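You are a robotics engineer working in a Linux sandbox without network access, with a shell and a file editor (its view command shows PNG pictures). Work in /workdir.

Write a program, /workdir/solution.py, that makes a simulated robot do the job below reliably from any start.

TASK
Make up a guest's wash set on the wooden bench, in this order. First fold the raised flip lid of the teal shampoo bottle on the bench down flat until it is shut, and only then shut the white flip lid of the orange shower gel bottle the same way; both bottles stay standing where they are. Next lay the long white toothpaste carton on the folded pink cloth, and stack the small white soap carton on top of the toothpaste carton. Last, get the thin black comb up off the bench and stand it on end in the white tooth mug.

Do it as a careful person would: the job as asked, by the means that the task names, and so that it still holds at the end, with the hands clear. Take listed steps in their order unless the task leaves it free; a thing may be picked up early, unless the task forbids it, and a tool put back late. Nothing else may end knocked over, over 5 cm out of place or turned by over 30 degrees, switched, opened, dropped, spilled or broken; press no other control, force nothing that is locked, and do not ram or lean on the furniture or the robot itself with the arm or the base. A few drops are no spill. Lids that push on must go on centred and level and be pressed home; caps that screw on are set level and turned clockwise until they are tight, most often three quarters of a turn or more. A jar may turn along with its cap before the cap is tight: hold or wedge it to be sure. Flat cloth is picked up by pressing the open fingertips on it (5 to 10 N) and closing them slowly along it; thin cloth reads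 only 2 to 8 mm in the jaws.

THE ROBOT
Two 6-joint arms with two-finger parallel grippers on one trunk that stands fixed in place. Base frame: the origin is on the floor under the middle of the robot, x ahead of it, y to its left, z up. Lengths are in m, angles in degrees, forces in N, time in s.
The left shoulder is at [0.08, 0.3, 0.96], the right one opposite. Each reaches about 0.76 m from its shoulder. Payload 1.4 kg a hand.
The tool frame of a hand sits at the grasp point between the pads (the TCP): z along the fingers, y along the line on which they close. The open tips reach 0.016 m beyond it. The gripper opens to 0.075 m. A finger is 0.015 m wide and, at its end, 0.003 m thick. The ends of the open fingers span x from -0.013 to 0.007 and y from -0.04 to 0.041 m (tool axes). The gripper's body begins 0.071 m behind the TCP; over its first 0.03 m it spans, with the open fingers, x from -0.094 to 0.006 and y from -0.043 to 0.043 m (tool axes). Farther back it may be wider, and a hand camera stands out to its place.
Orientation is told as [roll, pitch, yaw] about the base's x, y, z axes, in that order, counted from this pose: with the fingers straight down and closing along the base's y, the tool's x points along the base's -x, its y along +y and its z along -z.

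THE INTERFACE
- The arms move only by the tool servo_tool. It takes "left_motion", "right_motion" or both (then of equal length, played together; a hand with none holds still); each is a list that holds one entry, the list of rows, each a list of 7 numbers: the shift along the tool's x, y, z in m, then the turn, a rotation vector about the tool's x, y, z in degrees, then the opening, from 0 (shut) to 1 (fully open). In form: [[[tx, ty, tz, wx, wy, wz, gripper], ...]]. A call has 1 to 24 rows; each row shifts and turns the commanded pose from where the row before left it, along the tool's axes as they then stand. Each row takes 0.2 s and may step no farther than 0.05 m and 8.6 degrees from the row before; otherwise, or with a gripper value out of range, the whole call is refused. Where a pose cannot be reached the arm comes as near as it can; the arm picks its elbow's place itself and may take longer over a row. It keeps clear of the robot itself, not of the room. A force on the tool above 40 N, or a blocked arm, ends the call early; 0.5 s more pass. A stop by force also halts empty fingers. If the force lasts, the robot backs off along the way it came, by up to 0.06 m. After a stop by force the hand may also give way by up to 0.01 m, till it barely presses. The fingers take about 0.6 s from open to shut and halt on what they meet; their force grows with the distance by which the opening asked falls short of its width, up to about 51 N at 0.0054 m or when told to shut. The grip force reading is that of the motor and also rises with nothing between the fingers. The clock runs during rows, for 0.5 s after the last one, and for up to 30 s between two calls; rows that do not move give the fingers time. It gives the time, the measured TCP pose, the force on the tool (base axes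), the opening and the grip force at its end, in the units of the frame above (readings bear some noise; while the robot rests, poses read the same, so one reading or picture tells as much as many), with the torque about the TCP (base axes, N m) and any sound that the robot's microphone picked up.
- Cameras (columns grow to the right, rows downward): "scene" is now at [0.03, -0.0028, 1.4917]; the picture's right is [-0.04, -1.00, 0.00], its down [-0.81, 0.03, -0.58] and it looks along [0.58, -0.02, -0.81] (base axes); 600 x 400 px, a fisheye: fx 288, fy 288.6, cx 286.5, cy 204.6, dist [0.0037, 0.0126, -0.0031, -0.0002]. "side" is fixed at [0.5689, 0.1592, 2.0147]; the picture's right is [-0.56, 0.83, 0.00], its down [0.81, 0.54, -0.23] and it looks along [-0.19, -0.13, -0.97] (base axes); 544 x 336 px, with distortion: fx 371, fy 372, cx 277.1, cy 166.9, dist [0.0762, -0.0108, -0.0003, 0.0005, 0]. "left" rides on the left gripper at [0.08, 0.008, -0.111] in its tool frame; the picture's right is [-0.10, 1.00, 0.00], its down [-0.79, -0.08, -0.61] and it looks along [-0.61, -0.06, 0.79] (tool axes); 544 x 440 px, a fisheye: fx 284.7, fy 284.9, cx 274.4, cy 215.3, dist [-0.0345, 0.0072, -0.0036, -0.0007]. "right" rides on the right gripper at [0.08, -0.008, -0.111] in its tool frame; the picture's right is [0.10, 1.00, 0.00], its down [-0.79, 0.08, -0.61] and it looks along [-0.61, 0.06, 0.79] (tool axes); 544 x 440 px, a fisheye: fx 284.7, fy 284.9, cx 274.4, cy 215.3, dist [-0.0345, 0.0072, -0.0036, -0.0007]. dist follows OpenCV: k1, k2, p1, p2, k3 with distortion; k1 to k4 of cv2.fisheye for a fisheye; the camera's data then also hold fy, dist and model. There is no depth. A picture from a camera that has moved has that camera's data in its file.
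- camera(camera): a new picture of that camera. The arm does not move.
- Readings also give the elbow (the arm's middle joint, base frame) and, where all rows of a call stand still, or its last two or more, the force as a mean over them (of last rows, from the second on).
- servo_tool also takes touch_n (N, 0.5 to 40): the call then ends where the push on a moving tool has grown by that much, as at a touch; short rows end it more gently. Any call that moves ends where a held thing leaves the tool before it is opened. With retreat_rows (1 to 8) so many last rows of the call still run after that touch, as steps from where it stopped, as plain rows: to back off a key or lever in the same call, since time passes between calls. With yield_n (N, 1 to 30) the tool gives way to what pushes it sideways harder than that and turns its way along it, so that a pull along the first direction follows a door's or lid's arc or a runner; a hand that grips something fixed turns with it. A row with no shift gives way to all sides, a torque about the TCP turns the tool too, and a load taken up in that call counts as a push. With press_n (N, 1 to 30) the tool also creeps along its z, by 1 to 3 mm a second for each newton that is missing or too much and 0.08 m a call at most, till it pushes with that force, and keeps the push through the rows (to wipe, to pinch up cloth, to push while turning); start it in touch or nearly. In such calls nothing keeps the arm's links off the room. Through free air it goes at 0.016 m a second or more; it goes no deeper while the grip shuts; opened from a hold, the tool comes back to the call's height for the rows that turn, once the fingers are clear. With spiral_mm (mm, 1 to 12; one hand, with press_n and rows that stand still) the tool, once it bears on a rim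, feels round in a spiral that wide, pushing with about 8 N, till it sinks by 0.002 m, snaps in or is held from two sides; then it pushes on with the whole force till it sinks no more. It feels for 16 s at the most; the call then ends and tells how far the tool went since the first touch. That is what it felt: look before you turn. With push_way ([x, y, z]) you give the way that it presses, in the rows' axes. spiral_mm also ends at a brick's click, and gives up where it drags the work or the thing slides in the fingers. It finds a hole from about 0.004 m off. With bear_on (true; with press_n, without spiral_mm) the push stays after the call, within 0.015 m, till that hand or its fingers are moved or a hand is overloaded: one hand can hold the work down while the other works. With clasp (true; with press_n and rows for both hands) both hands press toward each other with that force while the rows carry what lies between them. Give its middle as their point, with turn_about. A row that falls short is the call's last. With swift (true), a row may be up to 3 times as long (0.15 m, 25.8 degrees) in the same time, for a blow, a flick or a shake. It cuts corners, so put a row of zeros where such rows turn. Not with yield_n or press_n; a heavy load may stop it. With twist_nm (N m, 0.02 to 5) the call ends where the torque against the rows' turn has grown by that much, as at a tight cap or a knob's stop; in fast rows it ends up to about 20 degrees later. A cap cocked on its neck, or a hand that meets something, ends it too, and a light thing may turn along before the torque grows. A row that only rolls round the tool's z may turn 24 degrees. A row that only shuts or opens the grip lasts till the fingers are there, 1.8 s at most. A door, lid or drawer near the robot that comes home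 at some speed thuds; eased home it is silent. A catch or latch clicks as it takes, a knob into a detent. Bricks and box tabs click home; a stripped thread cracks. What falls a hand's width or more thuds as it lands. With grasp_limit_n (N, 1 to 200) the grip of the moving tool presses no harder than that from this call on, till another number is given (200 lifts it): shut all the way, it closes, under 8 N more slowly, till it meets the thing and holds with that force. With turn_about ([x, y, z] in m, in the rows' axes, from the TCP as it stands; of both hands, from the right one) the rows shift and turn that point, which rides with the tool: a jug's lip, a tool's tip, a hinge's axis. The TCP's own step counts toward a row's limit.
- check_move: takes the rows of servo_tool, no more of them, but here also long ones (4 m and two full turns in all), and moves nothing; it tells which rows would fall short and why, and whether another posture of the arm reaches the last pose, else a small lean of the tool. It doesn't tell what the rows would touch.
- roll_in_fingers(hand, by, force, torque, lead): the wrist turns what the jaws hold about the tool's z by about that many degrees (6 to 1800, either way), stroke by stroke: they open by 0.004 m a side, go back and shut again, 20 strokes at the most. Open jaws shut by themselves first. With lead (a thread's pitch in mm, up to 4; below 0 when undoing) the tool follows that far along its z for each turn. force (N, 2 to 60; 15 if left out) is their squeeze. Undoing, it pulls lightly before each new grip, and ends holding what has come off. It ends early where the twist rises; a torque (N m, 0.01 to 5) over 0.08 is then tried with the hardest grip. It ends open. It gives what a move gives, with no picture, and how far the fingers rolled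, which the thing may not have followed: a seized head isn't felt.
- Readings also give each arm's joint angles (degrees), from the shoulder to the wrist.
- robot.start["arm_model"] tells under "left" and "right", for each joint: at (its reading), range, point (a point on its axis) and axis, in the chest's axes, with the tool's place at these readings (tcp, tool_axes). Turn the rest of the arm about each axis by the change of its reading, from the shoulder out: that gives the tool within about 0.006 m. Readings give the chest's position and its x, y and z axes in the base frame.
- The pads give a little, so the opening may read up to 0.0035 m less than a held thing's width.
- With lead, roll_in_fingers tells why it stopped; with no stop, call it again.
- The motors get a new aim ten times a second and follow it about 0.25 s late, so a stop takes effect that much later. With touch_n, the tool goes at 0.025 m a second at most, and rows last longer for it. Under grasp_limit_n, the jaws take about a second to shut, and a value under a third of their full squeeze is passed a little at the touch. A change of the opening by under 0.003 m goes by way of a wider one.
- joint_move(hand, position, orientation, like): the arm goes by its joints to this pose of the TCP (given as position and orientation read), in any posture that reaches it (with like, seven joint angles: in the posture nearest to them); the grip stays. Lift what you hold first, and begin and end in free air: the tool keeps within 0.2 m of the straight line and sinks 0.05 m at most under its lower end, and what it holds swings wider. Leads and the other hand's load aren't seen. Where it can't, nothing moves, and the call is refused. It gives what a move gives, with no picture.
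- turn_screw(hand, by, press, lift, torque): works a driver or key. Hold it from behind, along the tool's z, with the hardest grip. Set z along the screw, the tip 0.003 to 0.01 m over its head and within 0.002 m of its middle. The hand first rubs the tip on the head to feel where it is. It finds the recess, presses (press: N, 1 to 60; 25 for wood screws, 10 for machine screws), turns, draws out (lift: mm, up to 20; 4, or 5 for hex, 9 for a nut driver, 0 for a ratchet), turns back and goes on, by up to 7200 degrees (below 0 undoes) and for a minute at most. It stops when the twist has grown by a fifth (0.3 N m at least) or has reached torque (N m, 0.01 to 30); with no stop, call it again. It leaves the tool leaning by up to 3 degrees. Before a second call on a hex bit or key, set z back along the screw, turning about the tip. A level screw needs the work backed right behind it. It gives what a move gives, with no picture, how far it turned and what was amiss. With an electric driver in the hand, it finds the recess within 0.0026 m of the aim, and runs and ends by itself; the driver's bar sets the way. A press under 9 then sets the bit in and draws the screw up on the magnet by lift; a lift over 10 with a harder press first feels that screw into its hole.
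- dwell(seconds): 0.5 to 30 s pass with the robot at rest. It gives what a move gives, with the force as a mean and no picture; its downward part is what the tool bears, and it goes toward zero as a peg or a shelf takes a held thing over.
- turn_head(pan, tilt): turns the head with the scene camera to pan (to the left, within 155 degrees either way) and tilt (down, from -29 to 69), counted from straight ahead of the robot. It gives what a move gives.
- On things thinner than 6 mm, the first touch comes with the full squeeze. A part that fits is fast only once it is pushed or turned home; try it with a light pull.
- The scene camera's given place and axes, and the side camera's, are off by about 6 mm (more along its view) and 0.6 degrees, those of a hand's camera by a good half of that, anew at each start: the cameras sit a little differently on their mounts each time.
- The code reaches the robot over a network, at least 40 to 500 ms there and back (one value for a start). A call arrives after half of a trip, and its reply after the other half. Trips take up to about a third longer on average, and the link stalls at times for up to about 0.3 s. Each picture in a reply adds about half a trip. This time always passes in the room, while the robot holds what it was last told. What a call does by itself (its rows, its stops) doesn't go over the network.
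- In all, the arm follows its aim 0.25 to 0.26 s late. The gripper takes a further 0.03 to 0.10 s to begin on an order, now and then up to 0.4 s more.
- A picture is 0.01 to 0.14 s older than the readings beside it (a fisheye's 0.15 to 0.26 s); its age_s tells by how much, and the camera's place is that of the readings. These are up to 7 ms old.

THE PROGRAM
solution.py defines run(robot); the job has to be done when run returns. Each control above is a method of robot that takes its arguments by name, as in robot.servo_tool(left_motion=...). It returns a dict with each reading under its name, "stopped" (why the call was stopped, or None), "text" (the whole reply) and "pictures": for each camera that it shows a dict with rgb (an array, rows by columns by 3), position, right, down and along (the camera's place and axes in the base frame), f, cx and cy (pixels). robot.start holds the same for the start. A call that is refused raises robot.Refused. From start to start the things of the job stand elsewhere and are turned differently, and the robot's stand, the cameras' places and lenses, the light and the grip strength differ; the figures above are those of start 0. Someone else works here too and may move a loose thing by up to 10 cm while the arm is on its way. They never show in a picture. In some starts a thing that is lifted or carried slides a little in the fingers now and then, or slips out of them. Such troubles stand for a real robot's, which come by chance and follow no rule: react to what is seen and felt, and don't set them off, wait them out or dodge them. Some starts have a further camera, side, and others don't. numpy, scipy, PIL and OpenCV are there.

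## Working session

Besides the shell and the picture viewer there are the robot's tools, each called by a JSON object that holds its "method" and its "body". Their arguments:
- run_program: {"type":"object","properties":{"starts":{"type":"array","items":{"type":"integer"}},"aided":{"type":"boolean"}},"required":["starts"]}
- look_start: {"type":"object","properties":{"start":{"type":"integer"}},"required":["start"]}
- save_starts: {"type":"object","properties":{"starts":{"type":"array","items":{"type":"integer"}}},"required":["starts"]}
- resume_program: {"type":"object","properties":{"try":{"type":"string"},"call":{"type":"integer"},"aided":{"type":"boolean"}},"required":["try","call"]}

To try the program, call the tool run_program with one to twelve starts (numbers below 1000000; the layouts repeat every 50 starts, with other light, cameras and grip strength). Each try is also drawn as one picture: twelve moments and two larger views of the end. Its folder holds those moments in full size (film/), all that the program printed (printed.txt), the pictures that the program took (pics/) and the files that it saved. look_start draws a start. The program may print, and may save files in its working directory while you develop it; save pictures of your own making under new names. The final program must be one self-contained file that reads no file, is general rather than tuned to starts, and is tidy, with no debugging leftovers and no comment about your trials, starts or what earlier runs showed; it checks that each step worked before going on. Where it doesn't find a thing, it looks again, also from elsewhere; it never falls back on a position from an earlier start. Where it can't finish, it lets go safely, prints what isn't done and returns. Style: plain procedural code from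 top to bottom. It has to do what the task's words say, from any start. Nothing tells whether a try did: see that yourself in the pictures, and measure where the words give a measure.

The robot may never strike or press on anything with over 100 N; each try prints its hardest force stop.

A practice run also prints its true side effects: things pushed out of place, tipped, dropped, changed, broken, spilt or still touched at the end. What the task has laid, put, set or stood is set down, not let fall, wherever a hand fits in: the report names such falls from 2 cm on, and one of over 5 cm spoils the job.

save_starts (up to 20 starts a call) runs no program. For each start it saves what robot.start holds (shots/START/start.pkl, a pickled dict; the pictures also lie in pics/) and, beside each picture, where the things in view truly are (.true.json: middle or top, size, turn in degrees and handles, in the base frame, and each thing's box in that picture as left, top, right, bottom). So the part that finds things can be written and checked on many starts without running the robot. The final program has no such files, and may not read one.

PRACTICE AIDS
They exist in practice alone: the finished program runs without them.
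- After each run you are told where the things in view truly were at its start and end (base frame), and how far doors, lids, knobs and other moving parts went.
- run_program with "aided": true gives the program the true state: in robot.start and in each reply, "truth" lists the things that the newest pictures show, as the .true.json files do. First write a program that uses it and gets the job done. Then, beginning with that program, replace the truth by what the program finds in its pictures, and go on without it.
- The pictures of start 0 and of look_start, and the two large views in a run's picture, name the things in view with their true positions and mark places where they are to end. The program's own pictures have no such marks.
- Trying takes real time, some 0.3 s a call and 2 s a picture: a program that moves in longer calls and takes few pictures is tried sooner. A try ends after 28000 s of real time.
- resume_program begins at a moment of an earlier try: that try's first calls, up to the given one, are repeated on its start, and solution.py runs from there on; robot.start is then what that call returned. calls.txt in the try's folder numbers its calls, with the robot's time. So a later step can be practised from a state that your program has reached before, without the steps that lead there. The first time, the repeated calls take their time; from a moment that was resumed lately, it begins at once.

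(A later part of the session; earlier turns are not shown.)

{"method": "run_program", "body": {"starts": [66,67,68,69,70,71,72,73,74,75], "aided": true}}

```text
start 66: the program ran to its end; ended at 326 s after 173 calls; force stops 0; side effects: none; picture: runs/029_start66/film.png
truly, at the start (base frame, m): shampoo bottle flip lid middle [0.428, -0.15, 1.064], turned to 110.0 degrees (shut 0.0, open 150.0); shower gel bottle flip lid middle [0.43, -0.03, 1.044], turned to 110.0 degrees (shut 0.0, open 150.0); toothpaste box middle [0.479, 0.434, 0.869], turned 27.0 degrees; folded cleaning cloth middle [0.567, 0.173, 0.86], turned -88.0 degrees; soap box middle [0.378, 0.133, 0.867], turned 72.0 degrees; comb middle [0.367, -0.059, 0.852], turned -70.0 degrees; tooth mug middle [0.564, -0.351, 0.9], turned 133.0 degrees; shampoo bottle middle [0.46, -0.15, 0.947], turned 90.0 degrees; shower gel bottle middle [0.46, -0.03, 0.938], turned 90.0 degrees; sponge middle [0.67, -0.39, 0.866]; soap pump head middle [0.66, -0.16, 0.864], slid to -0.0 (shut 0.0, open 0.012); cleaning cupboard drawer middle [0.631, 0.44, 0.729], slid to 0.0 (shut 0.0, open 0.575); soap pump middle [0.692, -0.091, 0.866], turned -30.0 degrees; soap refill bottle middle [0.76, 0.31, 0.951], turned -100.0 degrees; top drawer chest drawer middle [0.631, -0.56, 0.728], slid to 0.0 (shut 0.0, open 0.575); soap bottle middle [0.67, 0.03, 0.906], turned -90.0 degrees
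truly, at the end (base frame, m): shampoo bottle flip lid middle [0.46, -0.15, 1.05], turned to -0.0 degrees (shut 0.0, open 150.0); shower gel bottle flip lid middle [0.46, -0.03, 1.03], turned to -0.0 degrees (shut 0.0, open 150.0); toothpaste box middle [0.577, 0.173, 0.889], turned -27.0 degrees; folded cleaning cloth middle [0.567, 0.173, 0.86], turned -88.0 degrees; soap box middle [0.577, 0.176, 0.925], turned 153.0 degrees; comb middle [0.564, -0.35, 0.946], turned -13.0 degrees; tooth mug middle [0.564, -0.351, 0.9], turned 133.0 degrees
truly, parts that move: shampoo bottle flip lid turns from 0 (shut) to 150 (open) degrees: 110 at the start, -0 to 110 on the way, -0 at the end; shower gel bottle flip lid turns from 0 (shut) to 150 (open) degrees: 110 at the start, -0 to 110 on the way, -0 at the end; soap pump head slides from 0 (shut) to 12 (open) mm: -0 at the start, -0 to -0 on the way, -0 at the end; cleaning cupboard drawer slides from 0 (shut) to 575 (open) mm: 0 at the start, 0 to 0 on the way, 0 at the end; top drawer chest drawer slides from 0 (shut) to 575 (open) mm: 0 at the start, 0 to 0 on the way, 0 at the end; left soap cupboard door turns from 0 (shut) to 108 (open) degrees: 0 at the start, 0 to 0 on the way, 0 at the end; right soap cupboard door turns from 0 (shut) to 108 (open) degrees: 0 at the start, 0 to 0 on the way, 0 at the end
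Trouble at 134 stopped in row 4 (right hand): the held thing left the tool; the commanded pose is now the measured one
The wash set is made up.

start 67: the program ran to its end; ended at 277 s after 138 calls; force stops 0; side effects: none; picture: runs/029_start67/film.png
truly, at the start (base frame, m): shampoo bottle flip lid middle [0.478, -0.1, 1.064], turned to 110.0 degrees (shut 0.0, open 150.0); shower gel bottle flip lid middle [0.48, 0.02, 1.044], turned to 110.0 degrees (shut 0.0, open 150.0); toothpaste box middle [0.472, 0.464, 0.869], turned 8.0 degrees; folded cleaning cloth middle [0.588, 0.233, 0.86], turned -114.0 degrees; soap box middle [0.415, 0.2, 0.867], turned 90.0 degrees; comb middle [0.422, -0.005, 0.852], turned 72.0 degrees; tooth mug middle [0.481, -0.219, 0.9], turned 128.0 degrees; shampoo bottle middle [0.51, -0.1, 0.947], turned 90.0 degrees; shower gel bottle middle [0.51, 0.02, 0.938], turned 90.0 degrees; cleaning cupboard drawer middle [0.681, 0.49, 0.729], slid to 0.0 (shut 0.0, open 0.575); soap bottle middle [0.72, 0.08, 0.906], turned -90.0 degrees; sponge middle [0.72, -0.34, 0.866]; soap refill bottle middle [0.81, 0.36, 0.951], turned -100.0 degrees; soap pump head middle [0.71, -0.11, 0.864], slid to -0.0 (shut 0.0, open 0.012)
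truly, at the end (base frame, m): shampoo bottle flip lid middle [0.51, -0.1, 1.05], turned to -0.0 degrees (shut 0.0, open 150.0); shower gel bottle flip lid middle [0.51, 0.02, 1.03], turned to -0.0 degrees (shut 0.0, open 150.0); toothpaste box middle [0.588, 0.232, 0.889], turned -3.0 degrees; folded cleaning cloth middle [0.588, 0.233, 0.86], turned -114.0 degrees; soap box middle [0.588, 0.233, 0.925], turned 177.0 degrees; comb middle [0.489, -0.215, 0.946], turned 132.0 degrees; tooth mug middle [0.483, -0.217, 0.9], turned 128.0 degrees
truly, parts that move: shampoo bottle flip lid turns from 0 (shut) to 150 (open) degrees: 110 at the start, -0 to 110 on the way, -0 at the end; shower gel bottle flip lid turns from 0 (shut) to 150 (open) degrees: 110 at the start, -0 to 110 on the way, -0 at the end; cleaning cupboard drawer slides from 0 (shut) to 575 (open) mm: 0 at the start, 0 to 0 on the way, 0 at the end; soap pump head slides from 0 (shut) to 12 (open) mm: -0 at the start, -0 to -0 on the way, -0 at the end; left soap cupboard door turns from 0 (shut) to 108 (open) degrees: 0 at the start, 0 to 0 on the way, 0 at the end; right soap cupboard door turns from 0 (shut) to 108 (open) degrees: 0 at the start, 0 to 0 on the way, 0 at the end; pump sleeve turns from 0 (shut) to 360 (open) degrees: 0 at the start, 0 to 0 on the way, 0 at the end
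The wash set is made up.

start 68: the program ran to its end; ended at 326 s after 147 calls; force stops 0; side effects: none; picture: runs/029_start68/film.png
truly, at the start (base frame, m): shampoo bottle flip lid middle [0.478, -0.15, 1.064], turned to 110.0 degrees (shut 0.0, open 150.0); shower gel bottle flip lid middle [0.48, -0.03, 1.044], turned to 110.0 degrees (shut 0.0, open 150.0); toothpaste box middle [0.513, 0.436, 0.869], turned 86.0 degrees; folded cleaning cloth middle [0.604, 0.179, 0.86], turned 88.0 degrees; soap box middle [0.43, 0.105, 0.867], turned 36.0 degrees; comb middle [0.42, -0.07, 0.852], turned 90.0 degrees; tooth mug middle [0.588, -0.296, 0.9], turned 140.0 degrees; shampoo bottle middle [0.51, -0.15, 0.947], turned 90.0 degrees; shower gel bottle middle [0.51, -0.03, 0.938], turned 90.0 degrees; sponge middle [0.72, -0.39, 0.866]; soap pump head middle [0.71, -0.16, 0.864], slid to -0.0 (shut 0.0, open 0.012); cleaning cupboard drawer middle [0.681, 0.44, 0.729], slid to 0.0 (shut 0.0, open 0.575); soap pump middle [0.742, -0.091, 0.866], turned -30.0 degrees; soap refill bottle middle [0.81, 0.31, 0.951], turned -100.0 degrees; top drawer chest drawer middle [0.681, -0.56, 0.728], slid to 0.0 (shut 0.0, open 0.575); soap bottle middle [0.72, 0.03, 0.906], turned -90.0 degrees
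truly, at the end (base frame, m): shampoo bottle flip lid middle [0.51, -0.15, 1.05], turned to -0.0 degrees (shut 0.0, open 150.0); shower gel bottle flip lid middle [0.51, -0.03, 1.03], turned to -0.0 degrees (shut 0.0, open 150.0); toothpaste box middle [0.602, 0.178, 0.889], turned -22.0 degrees; folded cleaning cloth middle [0.604, 0.179, 0.86], turned 88.0 degrees; soap box middle [0.608, 0.178, 0.925], turned -21.0 degrees; comb middle [0.575, -0.287, 0.941], turned -22.0 degrees; tooth mug middle [0.592, -0.294, 0.9], turned 139.0 degrees
truly, parts that move: shampoo bottle flip lid turns from 0 (shut) to 150 (open) degrees: 110 at the start, -0 to 110 on the way, -0 at the end; shower gel bottle flip lid turns from 0 (shut) to 150 (open) degrees: 110 at the start, -0 to 110 on the way, -0 at the end; soap pump head slides from 0 (shut) to 12 (open) mm: -0 at the start, -0 to -0 on the way, -0 at the end; cleaning cupboard drawer slides from 0 (shut) to 575 (open) mm: 0 at the start, 0 to 0 on the way, 0 at the end; top drawer chest drawer slides from 0 (shut) to 575 (open) mm: 0 at the start, 0 to 0 on the way, 0 at the end; right soap cupboard door turns from 0 (shut) to 108 (open) degrees: 0 at the start, 0 to 0 on the way, 0 at the end; pump sleeve turns from 0 (shut) to 360 (open) degrees: -0 at the start, -0 to -0 on the way, -0 at the end; left soap cupboard door turns from 0 (shut) to 108 (open) degrees: 0 at the start, 0 to 0 on the way, 0 at the end
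The wash set is made up.

start 69: the program ran to its end; ended at 298 s after 158 calls; force stops 0; side effects: none; picture: runs/029_start69/film.png
truly, at the start (base frame, m): shampoo bottle flip lid middle [0.478, -0.15, 1.064], turned to 110.0 degrees (shut 0.0, open 150.0); shower gel bottle flip lid middle [0.48, -0.03, 1.044], turned to 110.0 degrees (shut 0.0, open 150.0); toothpaste box middle [0.481, 0.381, 0.869], turned -36.0 degrees; folded cleaning cloth middle [0.55, 0.17, 0.86], turned 90.0 degrees; soap box middle [0.415, 0.15, 0.867], turned 90.0 degrees; comb middle [0.423, -0.059, 0.852], turned 80.0 degrees; tooth mug middle [0.597, -0.311, 0.9], turned -167.0 degrees; shampoo bottle middle [0.51, -0.15, 0.947], turned 90.0 degrees; shower gel bottle middle [0.51, -0.03, 0.938], turned 90.0 degrees; sponge middle [0.72, -0.39, 0.866]; soap pump head middle [0.71, -0.16, 0.864], slid to -0.0 (shut 0.0, open 0.012); cleaning cupboard drawer middle [0.681, 0.44, 0.729], slid to 0.0 (shut 0.0, open 0.575); soap pump middle [0.742, -0.091, 0.866], turned -30.0 degrees; soap refill bottle middle [0.81, 0.31, 0.951], turned -100.0 degrees; top drawer chest drawer middle [0.681, -0.56, 0.728], slid to 0.0 (shut 0.0, open 0.575); soap bottle middle [0.72, 0.03, 0.906], turned -90.0 degrees
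truly, at the end (base frame, m): shampoo bottle flip lid middle [0.51, -0.15, 1.05], turned to -0.0 degrees (shut 0.0, open 150.0); shower gel bottle flip lid middle [0.51, -0.03, 1.03], turned to -0.0 degrees (shut 0.0, open 150.0); toothpaste box middle [0.55, 0.171, 0.889], turned -41.0 degrees; folded cleaning cloth middle [0.55, 0.17, 0.86], turned 90.0 degrees; soap box middle [0.552, 0.171, 0.925], turned 140.0 degrees; comb middle [0.601, -0.306, 0.946], turned -178.0 degrees; tooth mug middle [0.597, -0.311, 0.9], turned -167.0 degrees
truly, parts that move: shampoo bottle flip lid turns from 0 (shut) to 150 (open) degrees: 110 at the start, -0 to 110 on the way, -0 at the end; shower gel bottle flip lid turns from 0 (shut) to 150 (open) degrees: 110 at the start, -0 to 110 on the way, -0 at the end; soap pump head slides from 0 (shut) to 12 (open) mm: -0 at the start, -0 to -0 on the way, -0 at the end; cleaning cupboard drawer slides from 0 (shut) to 575 (open) mm: 0 at the start, 0 to 0 on the way, 0 at the end; top drawer chest drawer slides from 0 (shut) to 575 (open) mm: 0 at the start, 0 to 0 on the way, 0 at the end; right soap cupboard door turns from 0 (shut) to 108 (open) degrees: 0 at the start, 0 to 0 on the way, 0 at the end; pump sleeve turns from 0 (shut) to 360 (open) degrees: -0 at the start, -0 to -0 on the way, -0 at the end; left soap cupboard door turns from 0 (shut) to 108 (open) degrees: 0 at the start, 0 to 0 on the way, 0 at the end
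Trouble at 118 stopped in row 4 (right hand): the held thing left the tool; the commanded pose is now the measured one
The wash set is made up.

start 70: the program ran to its end; ended at 316 s after 145 calls; force stops 0; side effects: none; picture: runs/029_start70/film.png
truly, at the start (base frame, m): shampoo bottle flip lid middle [0.578, -0.15, 1.064], turned to 110.0 degrees (shut 0.0, open 150.0); shower gel bottle flip lid middle [0.58, -0.03, 1.044], turned to 110.0 degrees (shut 0.0, open 150.0); toothpaste box middle [0.692, 0.336, 0.869], turned -178.0 degrees; folded cleaning cloth middle [0.65, 0.17, 0.86], turned 90.0 degrees; soap box middle [0.515, 0.15, 0.867], turned 90.0 degrees; comb middle [0.499, -0.092, 0.852], turned 93.0 degrees; tooth mug middle [0.512, -0.262, 0.9], turned -165.0 degrees; shampoo bottle middle [0.61, -0.15, 0.947], turned 90.0 degrees; shower gel bottle middle [0.61, -0.03, 0.938], turned 90.0 degrees; cleaning cupboard drawer middle [0.781, 0.44, 0.729], slid to 0.0 (shut 0.0, open 0.575)
truly, at the end (base frame, m): shampoo bottle flip lid middle [0.61, -0.15, 1.05], turned to -0.0 degrees (shut 0.0, open 150.0); shower gel bottle flip lid middle [0.61, -0.03, 1.03], turned to -0.0 degrees (shut 0.0, open 150.0); toothpaste box middle [0.649, 0.169, 0.889], turned 139.0 degrees; folded cleaning cloth middle [0.65, 0.17, 0.86], turned 90.0 degrees; soap box middle [0.645, 0.178, 0.925], turned 149.0 degrees; comb middle [0.508, -0.247, 0.941], turned 115.0 degrees; tooth mug middle [0.515, -0.263, 0.9], turned -165.0 degrees; hand towel middle [-0.198, 0.782, 1.02], its own corners [[-0.342, 0.766, 0.868], [-0.057, 0.769, 0.871], [-0.061, 0.801, 0.898], [-0.338, 0.792, 0.9]], 7% lying open
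truly, parts that move: shampoo bottle flip lid turns from 0 (shut) to 150 (open) degrees: 110 at the start, -0 to 110 on the way, -0 at the end; shower gel bottle flip lid turns from 0 (shut) to 150 (open) degrees: 110 at the start, -0 to 110 on the way, -0 at the end; cleaning cupboard drawer slides from 0 (shut) to 575 (open) mm: 0 at the start, 0 to 0 on the way, 0 at the end; soap pump head slides from 0 (shut) to 12 (open) mm: -0 at the start, -0 to -0 on the way, -0 at the end; left soap cupboard door turns from 0 (shut) to 108 (open) degrees: 0 at the start, 0 to 0 on the way, 0 at the end; right soap cupboard door turns from 0 (shut) to 108 (open) degrees: 0 at the start, 0 to 0 on the way, 0 at the end; pump sleeve turns from 0 (shut) to 360 (open) degrees: 0 at the start, 0 to 0 on the way, 0 at the end
The wash set is made up.

start 71: the program ran to its end; ended at 354 s after 156 calls; force stops 0; side effects: none; picture: runs/029_start71/film.png
truly, at the start (base frame, m): shampoo bottle flip lid middle [0.428, -0.2, 1.064], turned to 110.0 degrees (shut 0.0, open 150.0); shower gel bottle flip lid middle [0.43, -0.08, 1.044], turned to 110.0 degrees (shut 0.0, open 150.0); toothpaste box middle [0.486, 0.415, 0.869], turned 117.0 degrees; folded cleaning cloth middle [0.538, 0.126, 0.86], turned -70.0 degrees; soap box middle [0.364, 0.159, 0.867], turned 103.0 degrees; comb middle [0.357, -0.064, 0.852], turned -92.0 degrees; tooth mug middle [0.442, -0.295, 0.9], turned -163.0 degrees; shampoo bottle middle [0.46, -0.2, 0.947], turned 90.0 degrees; shower gel bottle middle [0.46, -0.08, 0.938], turned 90.0 degrees; cleaning cupboard drawer middle [0.631, 0.39, 0.729], slid to 0.0 (shut 0.0, open 0.575); soap refill bottle middle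 [0.76, 0.26, 0.951], turned -100.0 degrees; soap pump head middle [0.66, -0.21, 0.864], slid to -0.0 (shut 0.0, open 0.012); sponge middle [0.67, -0.44, 0.866]; face cloth middle [0.733, 0.507, 0.853], its own corners [[0.866, 0.38, 0.854], [0.861, 0.63, 0.853], [0.609, 0.628, 0.854], [0.614, 0.379, 0.853]], 100% lying open; soap pump middle [0.692, -0.141, 0.866], turned -30.0 degrees; bottle cap middle [0.76, 0.26, 1.048], turned -100.0 degrees
truly, at the end (base frame, m): shampoo bottle flip lid middle [0.46, -0.2, 1.05], turned to -0.0 degrees (shut 0.0, open 150.0); shower gel bottle flip lid middle [0.46, -0.08, 1.03], turned to -0.0 degrees (shut 0.0, open 150.0); toothpaste box middle [0.541, 0.126, 0.889], turned 160.0 degrees; folded cleaning cloth middle [0.538, 0.126, 0.86], turned -70.0 degrees; soap box middle [0.542, 0.123, 0.925], turned 160.0 degrees; comb middle [0.443, -0.297, 0.947], turned 58.0 degrees; tooth mug middle [0.442, -0.295, 0.9], turned -163.0 degrees
truly, parts that move: shampoo bottle flip lid turns from 0 (shut) to 150 (open) degrees: 110 at the start, -0 to 110 on the way, -0 at the end; shower gel bottle flip lid turns from 0 (shut) to 150 (open) degrees: 110 at the start, -0 to 110 on the way, -0 at the end; cleaning cupboard drawer slides from 0 (shut) to 575 (open) mm: 0 at the start, 0 to 0 on the way, 0 at the end; soap pump head slides from 0 (shut) to 12 (open) mm: -0 at the start, -0 to -0 on the way, -0 at the end; right soap cupboard door turns from 0 (shut) to 108 (open) degrees: 0 at the start, 0 to 0 on the way, 0 at the end; left soap cupboard door turns from 0 (shut) to 108 (open) degrees: 0 at the start, 0 to 0 on the way, 0 at the end; pump sleeve turns from 0 (shut) to 360 (open) degrees: 0 at the start, 0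 to 0 on the way, 0 at the end
Trouble at 56 the toothpaste carton isn't where it was
The wash set is made up.

start 72: the program ran to its end; ended at 325 s after 150 calls; force stops 0; side effects: none; picture: runs/029_start72/film.png
truly, at the start (base frame, m): shampoo bottle flip lid middle [0.478, -0.15, 1.064], turned to 110.0 degrees (shut 0.0, open 150.0); shower gel bottle flip lid middle [0.48, -0.03, 1.044], turned to 110.0 degrees (shut 0.0, open 150.0); toothpaste box middle [0.591, 0.413, 0.869], turned -81.0 degrees; folded cleaning cloth middle [0.637, 0.187, 0.86], turned -6.0 degrees; soap box middle [0.469, 0.258, 0.867], turned 152.0 degrees; comb middle [0.42, -0.07, 0.852], turned 90.0 degrees; tooth mug middle [0.419, -0.334, 0.9], turned 35.0 degrees; shampoo bottle middle [0.51, -0.15, 0.947], turned 90.0 degrees; sponge middle [0.72, -0.39, 0.866]; soap pump head middle [0.71, -0.16, 0.864], slid to -0.0 (shut 0.0, open 0.012); shower gel bottle middle [0.51, -0.03, 0.938], turned 90.0 degrees; soap pump middle [0.742, -0.091, 0.866], turned -30.0 degrees; top drawer chest drawer middle [0.681, -0.56, 0.728], slid to 0.0 (shut 0.0, open 0.575); cleaning cupboard drawer middle [0.681, 0.44, 0.729], slid to 0.0 (shut 0.0, open 0.575); basin plug middle [0.71, -0.59, 0.863], turned 90.0 degrees; bar of soap middle [0.85, -0.4, 0.865], turned 165.0 degrees
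truly, at the end (base frame, m): shampoo bottle flip lid middle [0.51, -0.15, 1.05], turned to -0.0 degrees (shut 0.0, open 150.0); shower gel bottle flip lid middle [0.51, -0.03, 1.03], turned to -0.0 degrees (shut 0.0, open 150.0); toothpaste box middle [0.635, 0.188, 0.889], turned 174.0 degrees; folded cleaning cloth middle [0.637, 0.187, 0.86], turned -6.0 degrees; soap box middle [0.639, 0.186, 0.925], turned 173.0 degrees; comb middle [0.405, -0.345, 0.941], turned 39.0 degrees; tooth mug middle [0.419, -0.334, 0.9], turned 36.0 degrees
truly, parts that move: shampoo bottle flip lid turns from 0 (shut) to 150 (open) degrees: 110 at the start, -0 to 110 on the way, -0 at the end; shower gel bottle flip lid turns from 0 (shut) to 150 (open) degrees: 110 at the start, -0 to 110 on the way, -0 at the end; soap pump head slides from 0 (shut) to 12 (open) mm: -0 at the start, -0 to -0 on the way, -0 at the end; top drawer chest drawer slides from 0 (shut) to 575 (open) mm: 0 at the start, 0 to 0 on the way, 0 at the end; cleaning cupboard drawer slides from 0 (shut) to 575 (open) mm: 0 at the start, 0 to 0 on the way, 0 at the end; right soap cupboard door turns from 0 (shut) to 108 (open) degrees: 0 at the start, 0 to 0 on the way, 0 at the end
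The wash set is made up.

start 73: the program ran to its end; ended at 363 s after 158 calls; force stops 0; side effects: none; picture: runs/029_start73/film.png
truly, at the start (base frame, m): shampoo bottle flip lid middle [0.478, -0.15, 1.064], turned to 110.0 degrees (shut 0.0, open 150.0); shower gel bottle flip lid middle [0.48, -0.03, 1.044], turned to 110.0 degrees (shut 0.0, open 150.0); toothpaste box middle [0.492, 0.384, 0.869], turned -140.0 degrees; folded cleaning cloth middle [0.602, 0.195, 0.86], turned 89.0 degrees; soap box middle [0.415, 0.15, 0.867], turned 90.0 degrees; comb middle [0.401, -0.131, 0.852], turned 90.0 degrees; tooth mug middle [0.613, -0.216, 0.9], turned 165.0 degrees; shampoo bottle middle [0.51, -0.15, 0.947], turned 90.0 degrees; shower gel bottle middle [0.51, -0.03, 0.938], turned 90.0 degrees; sponge middle [0.72, -0.39, 0.866]; soap pump head middle [0.71, -0.16, 0.864], slid to -0.0 (shut 0.0, open 0.012); soap pump middle [0.742, -0.091, 0.866], turned -30.0 degrees; top drawer chest drawer middle [0.681, -0.56, 0.728], slid to 0.0 (shut 0.0, open 0.575); basin plug middle [0.71, -0.59, 0.863], turned 90.0 degrees; cleaning cupboard drawer middle [0.681, 0.44, 0.729], slid to 0.0 (shut 0.0, open 0.575); right soap cupboard door middle [0.437, -0.184, 0.461], turned to 0.0 degrees (shut 0.0, open 108.0)
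truly, at the end (base frame, m): shampoo bottle flip lid middle [0.51, -0.15, 1.05], turned to -0.0 degrees (shut 0.0, open 150.0); shower gel bottle flip lid middle [0.51, -0.03, 1.03], turned to -0.0 degrees (shut 0.0, open 150.0); toothpaste box middle [0.599, 0.195, 0.889], turned 169.0 degrees; folded cleaning cloth middle [0.602, 0.195, 0.86], turned 89.0 degrees; soap box middle [0.6, 0.196, 0.925], turned 170.0 degrees; comb middle [0.63, -0.208, 0.941], turned -156.0 degrees; tooth mug middle [0.613, -0.216, 0.9], turned 165.0 degrees
truly, parts that move: shampoo bottle flip lid turns from 0 (shut) to 150 (open) degrees: 110 at the start, -0 to 110 on the way, -0 at the end; shower gel bottle flip lid turns from 0 (shut) to 150 (open) degrees: 110 at the start, -0 to 110 on the way, -0 at the end; soap pump head slides from 0 (shut) to 12 (open) mm: -0 at the start, -0 to -0 on the way, -0 at the end; top drawer chest drawer slides from 0 (shut) to 575 (open) mm: 0 at the start, 0 to 0 on the way, 0 at the end; cleaning cupboard drawer slides from 0 (shut) to 575 (open) mm: 0 at the start, 0 to 0 on the way, 0 at the end; right soap cupboard door turns from 0 (shut) to 108 (open) degrees: 0 at the start, 0 to 0 on the way, 0 at the end; left soap cupboard door turns from 0 (shut) to 108 (open) degrees: 0 at the start, 0 to 0 on the way, 0 at the end
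Trouble at 62 stopped in row 2 (left hand): the held thing left the tool; the commanded pose is now the measured one
The wash set is made up.

start 74: the program ran to its end; ended at 268 s after 137 calls; force stops 0; side effects: none; picture: runs/029_start74/film.png
truly, at the start (base frame, m): shampoo bottle flip lid middle [0.578, -0.15, 1.064], turned to 110.0 degrees (shut 0.0, open 150.0); shower gel bottle flip lid middle [0.58, -0.03, 1.044], turned to 110.0 degrees (shut 0.0, open 150.0); toothpaste box middle [0.657, 0.359, 0.869], turned 85.0 degrees; folded cleaning cloth middle [0.676, 0.137, 0.86], turned 3.0 degrees; soap box middle [0.521, 0.119, 0.867], turned 99.0 degrees; comb middle [0.512, -0.119, 0.852], turned 92.0 degrees; tooth mug middle [0.707, -0.333, 0.9], turned -127.0 degrees; shampoo bottle middle [0.61, -0.15, 0.947], turned 90.0 degrees; shower gel bottle middle [0.61, -0.03, 0.938], turned 90.0 degrees; sponge middle [0.82, -0.39, 0.866]; cleaning cupboard drawer middle [0.781, 0.44, 0.729], slid to 0.0 (shut 0.0, open 0.575); soap pump head middle [0.81, -0.16, 0.864], slid to -0.0 (shut 0.0, open 0.012)
truly, at the end (base frame, m): shampoo bottle flip lid middle [0.61, -0.15, 1.05], turned to -0.0 degrees (shut 0.0, open 150.0); shower gel bottle flip lid middle [0.61, -0.03, 1.03], turned to -0.0 degrees (shut 0.0, open 150.0); toothpaste box middle [0.681, 0.137, 0.889], turned -16.0 degrees; folded cleaning cloth middle [0.676, 0.137, 0.86], turned 3.0 degrees; soap box middle [0.67, 0.141, 0.925], turned 164.0 degrees; comb middle [0.689, -0.333, 0.941], turned 0.0 degrees; tooth mug middle [0.707, -0.333, 0.9], turned -127.0 degrees; hand towel middle [-0.198, 0.782, 1.02], its own corners [[-0.342, 0.766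, 0.868], [-0.057, 0.769, 0.871], [-0.061, 0.801, 0.898], [-0.338, 0.792, 0.9]], 7% lying open
truly, parts that move: shampoo bottle flip lid turns from 0 (shut) to 150 (open) degrees: 110 at the start, -0 to 110 on the way, -0 at the end; shower gel bottle flip lid turns from 0 (shut) to 150 (open) degrees: 110 at the start, -0 to 110 on the way, -0 at the end; cleaning cupboard drawer slides from 0 (shut) to 575 (open) mm: 0 at the start, 0 to 0 on the way, 0 at the end; soap pump head slides from 0 (shut) to 12 (open) mm: -0 at the start, -0 to -0 on the way, -0 at the end; pump sleeve turns from 0 (shut) to 360 (open) degrees: -0 at the start, -0 to -0 on the way, 0 at the end; left soap cupboard door turns from 0 (shut) to 108 (open) degrees: 0 at the start, 0 to 0 on the way, 0 at the end; right soap cupboard door turns from 0 (shut) to 108 (open) degrees: 0 at the start, 0 to 0 on the way, 0 at the end
The wash set is made up.

start 75: the program ran to its end; ended at 298 s after 153 calls; force stops 0; side effects: none; picture: runs/029_start75/film.png
truly, at the start (base frame, m): shampoo bottle flip lid middle [0.478, -0.15, 1.064], turned to 110.0 degrees (shut 0.0, open 150.0); shower gel bottle flip lid middle [0.48, -0.03, 1.044], turned to 110.0 degrees (shut 0.0, open 150.0); toothpaste box middle [0.487, 0.368, 0.869], turned -51.0 degrees; folded cleaning cloth middle [0.55, 0.17, 0.86], turned 90.0 degrees; soap box middle [0.415, 0.15, 0.867], turned 90.0 degrees; comb middle [0.452, -0.067, 0.852], turned -90.0 degrees; tooth mug middle [0.556, -0.296, 0.9], turned 107.0 degrees; shampoo bottle middle [0.51, -0.15, 0.947], turned 90.0 degrees; shower gel bottle middle [0.51, -0.03, 0.938], turned 90.0 degrees; sponge middle [0.72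, -0.39, 0.866]; soap pump head middle [0.71, -0.16, 0.864], slid to -0.0 (shut 0.0, open 0.012); cleaning cupboard drawer middle [0.681, 0.44, 0.729], slid to 0.0 (shut 0.0, open 0.575); soap pump middle [0.742, -0.091, 0.866], turned -30.0 degrees; top drawer chest drawer middle [0.681, -0.56, 0.728], slid to 0.0 (shut 0.0, open 0.575); soap refill bottle middle [0.81, 0.31, 0.951], turned -100.0 degrees; basin plug middle [0.71, -0.59, 0.863], turned 90.0 degrees
truly, at the end (base frame, m): shampoo bottle flip lid middle [0.51, -0.15, 1.05], turned to -0.0 degrees (shut 0.0, open 150.0); shower gel bottle flip lid middle [0.511, -0.03, 1.03], turned to -0.0 degrees (shut 0.0, open 150.0); toothpaste box middle [0.548, 0.172, 0.889], turned -40.0 degrees; folded cleaning cloth middle [0.55, 0.17, 0.86], turned 90.0 degrees; soap box middle [0.549, 0.173, 0.925], turned 141.0 degrees; comb middle [0.542, -0.307, 0.941], turned -141.0 degrees; tooth mug middle [0.556, -0.296, 0.9], turned 107.0 degrees
truly, parts that move: shampoo bottle flip lid turns from 0 (shut) to 150 (open) degrees: 110 at the start, -0 to 110 on the way, -0 at the end; shower gel bottle flip lid turns from 0 (shut) to 150 (open) degrees: 110 at the start, -0 to 110 on the way, -0 at the end; soap pump head slides from 0 (shut) to 12 (open) mm: -0 at the start, -0 to -0 on the way, -0 at the end; cleaning cupboard drawer slides from 0 (shut) to 575 (open) mm: 0 at the start, 0 to 0 on the way, 0 at the end; top drawer chest drawer slides from 0 (shut) to 575 (open) mm: 0 at the start, 0 to 0 on the way, 0 at the end; right soap cupboard door turns from 0 (shut) to 108 (open) degrees: 0 at the start, 0 to 0 on the way, 0 at the end; pump sleeve turns from 0 (shut) to 360 (open) degrees: -0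 at the start, -0 to -0 on the way, -0 at the end; left soap cupboard door turns from 0 (shut) to 108 (open) degrees: 0 at the start, 0 to 0 on the way, 0 at the end
The wash set is made up.
```

```bash
cd /workdir && cat > mk.sh <<'E'
#!/bin/sh
cd /workdir
if [ "$1" = final ]; then cat src/?_*.py | grep -v '#DBG' | sed -e :a -e '/^\n*$/{$d;N;ba' -e '}' > solution.py; else cat src/?_*.py dev/hooks.py > solution.py; fi
python -c "import ast;ast.parse(open('solution.py').read())" && wc -l solution.py
E
./mk.sh final; python -m pyflakes solution.py 2>&1 | head; awk 'length>125{print FILENAME":"FNR": "length}' src/*.py; python - <<'E'
import ast,re,collections
s=open('/workdir/solution.py').read(); t=ast.parse(s)
names=[n.name for n in t.body if isinstance(n,ast.FunctionDef)]+[x.id for n in t.body if isinstance(n,ast.Assign) for tg in n.targets for x in ast.walk(tg) if isinstance(x,ast.Name)]
print('used once:',[n for n in names if len(re.findall(r'\b'+n+r'\b',s))<2])
for f in t.body:
    if isinstance(f,ast.FunctionDef):
        used={x.id for x in ast.walk(f) if isinstance(x,ast.Name) and isinstance(x.ctx,ast.Load)}
        un=[a.arg for a in f.args.args if a.arg not in used]+[x.id for x in ast.walk(f) if isinstance(x,ast.Name) and isinstance(x.ctx,ast.Store) and x.id not in used and x.id!='_']
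        if un: print(f.name,un)
print([f.name for f in t.body if isinstance(f,ast.FunctionDef) and not ast.get_docstring(f) and f.end_lineno-f.lineno>7])
E
grep -n '#' solution.py | grep -v -- '-----' | cut -c1-170; grep -n 'print(' solution.py; ./mk.sh
```

```text
1555 solution.py
python3.13: No module named pyflakes
src/a_model.py:182: 127
src/d_plan.py:77: 130
src/d_plan.py:79: 134
src/d_plan.py:190: 126
src/d_plan.py:304: 127
src/f_task.py:219: 127
used once: ['run']
place_routes ['name']
['begin', 'view_of', 'shut_lid', 'stand_comb', 'run']
174:# A thing's own frame lies in the middle of its foot. A bottle's hinge is on its -x side.
199:# All that the comb can take up over the mug's mouth, whichever way it leans.
220:# A body has seven unknowns: its shift, its turn, and how much wider than its shape it looks.
221:# An arm has eighteen: for each joint a fixed error, a sag under weight, and play that changes as it moves.
231:# How unsure a pose is: shifts along and turns about the axes of the base, or of the hand that holds the thing.
398:# The colours that a thing shows at some heights above its foot.
582:    # A carton's side in deep shade takes on the tint of the wood.
844:        # Fingers that close askew near its end squeeze the comb out.
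1225:# Where the fingertips go, as (forward, up) from the hinge. They meet the lid rising and well below its rim:
1226:# a level push at the rim jams the lid and tips the bottle.
1533:        print("Trouble:", trouble)
1553:            print("Not done:", "; ".join(text for text, _, _ in STEPS[number:]))
1555:    print("The wash set is made up.")
1643 solution.py
```

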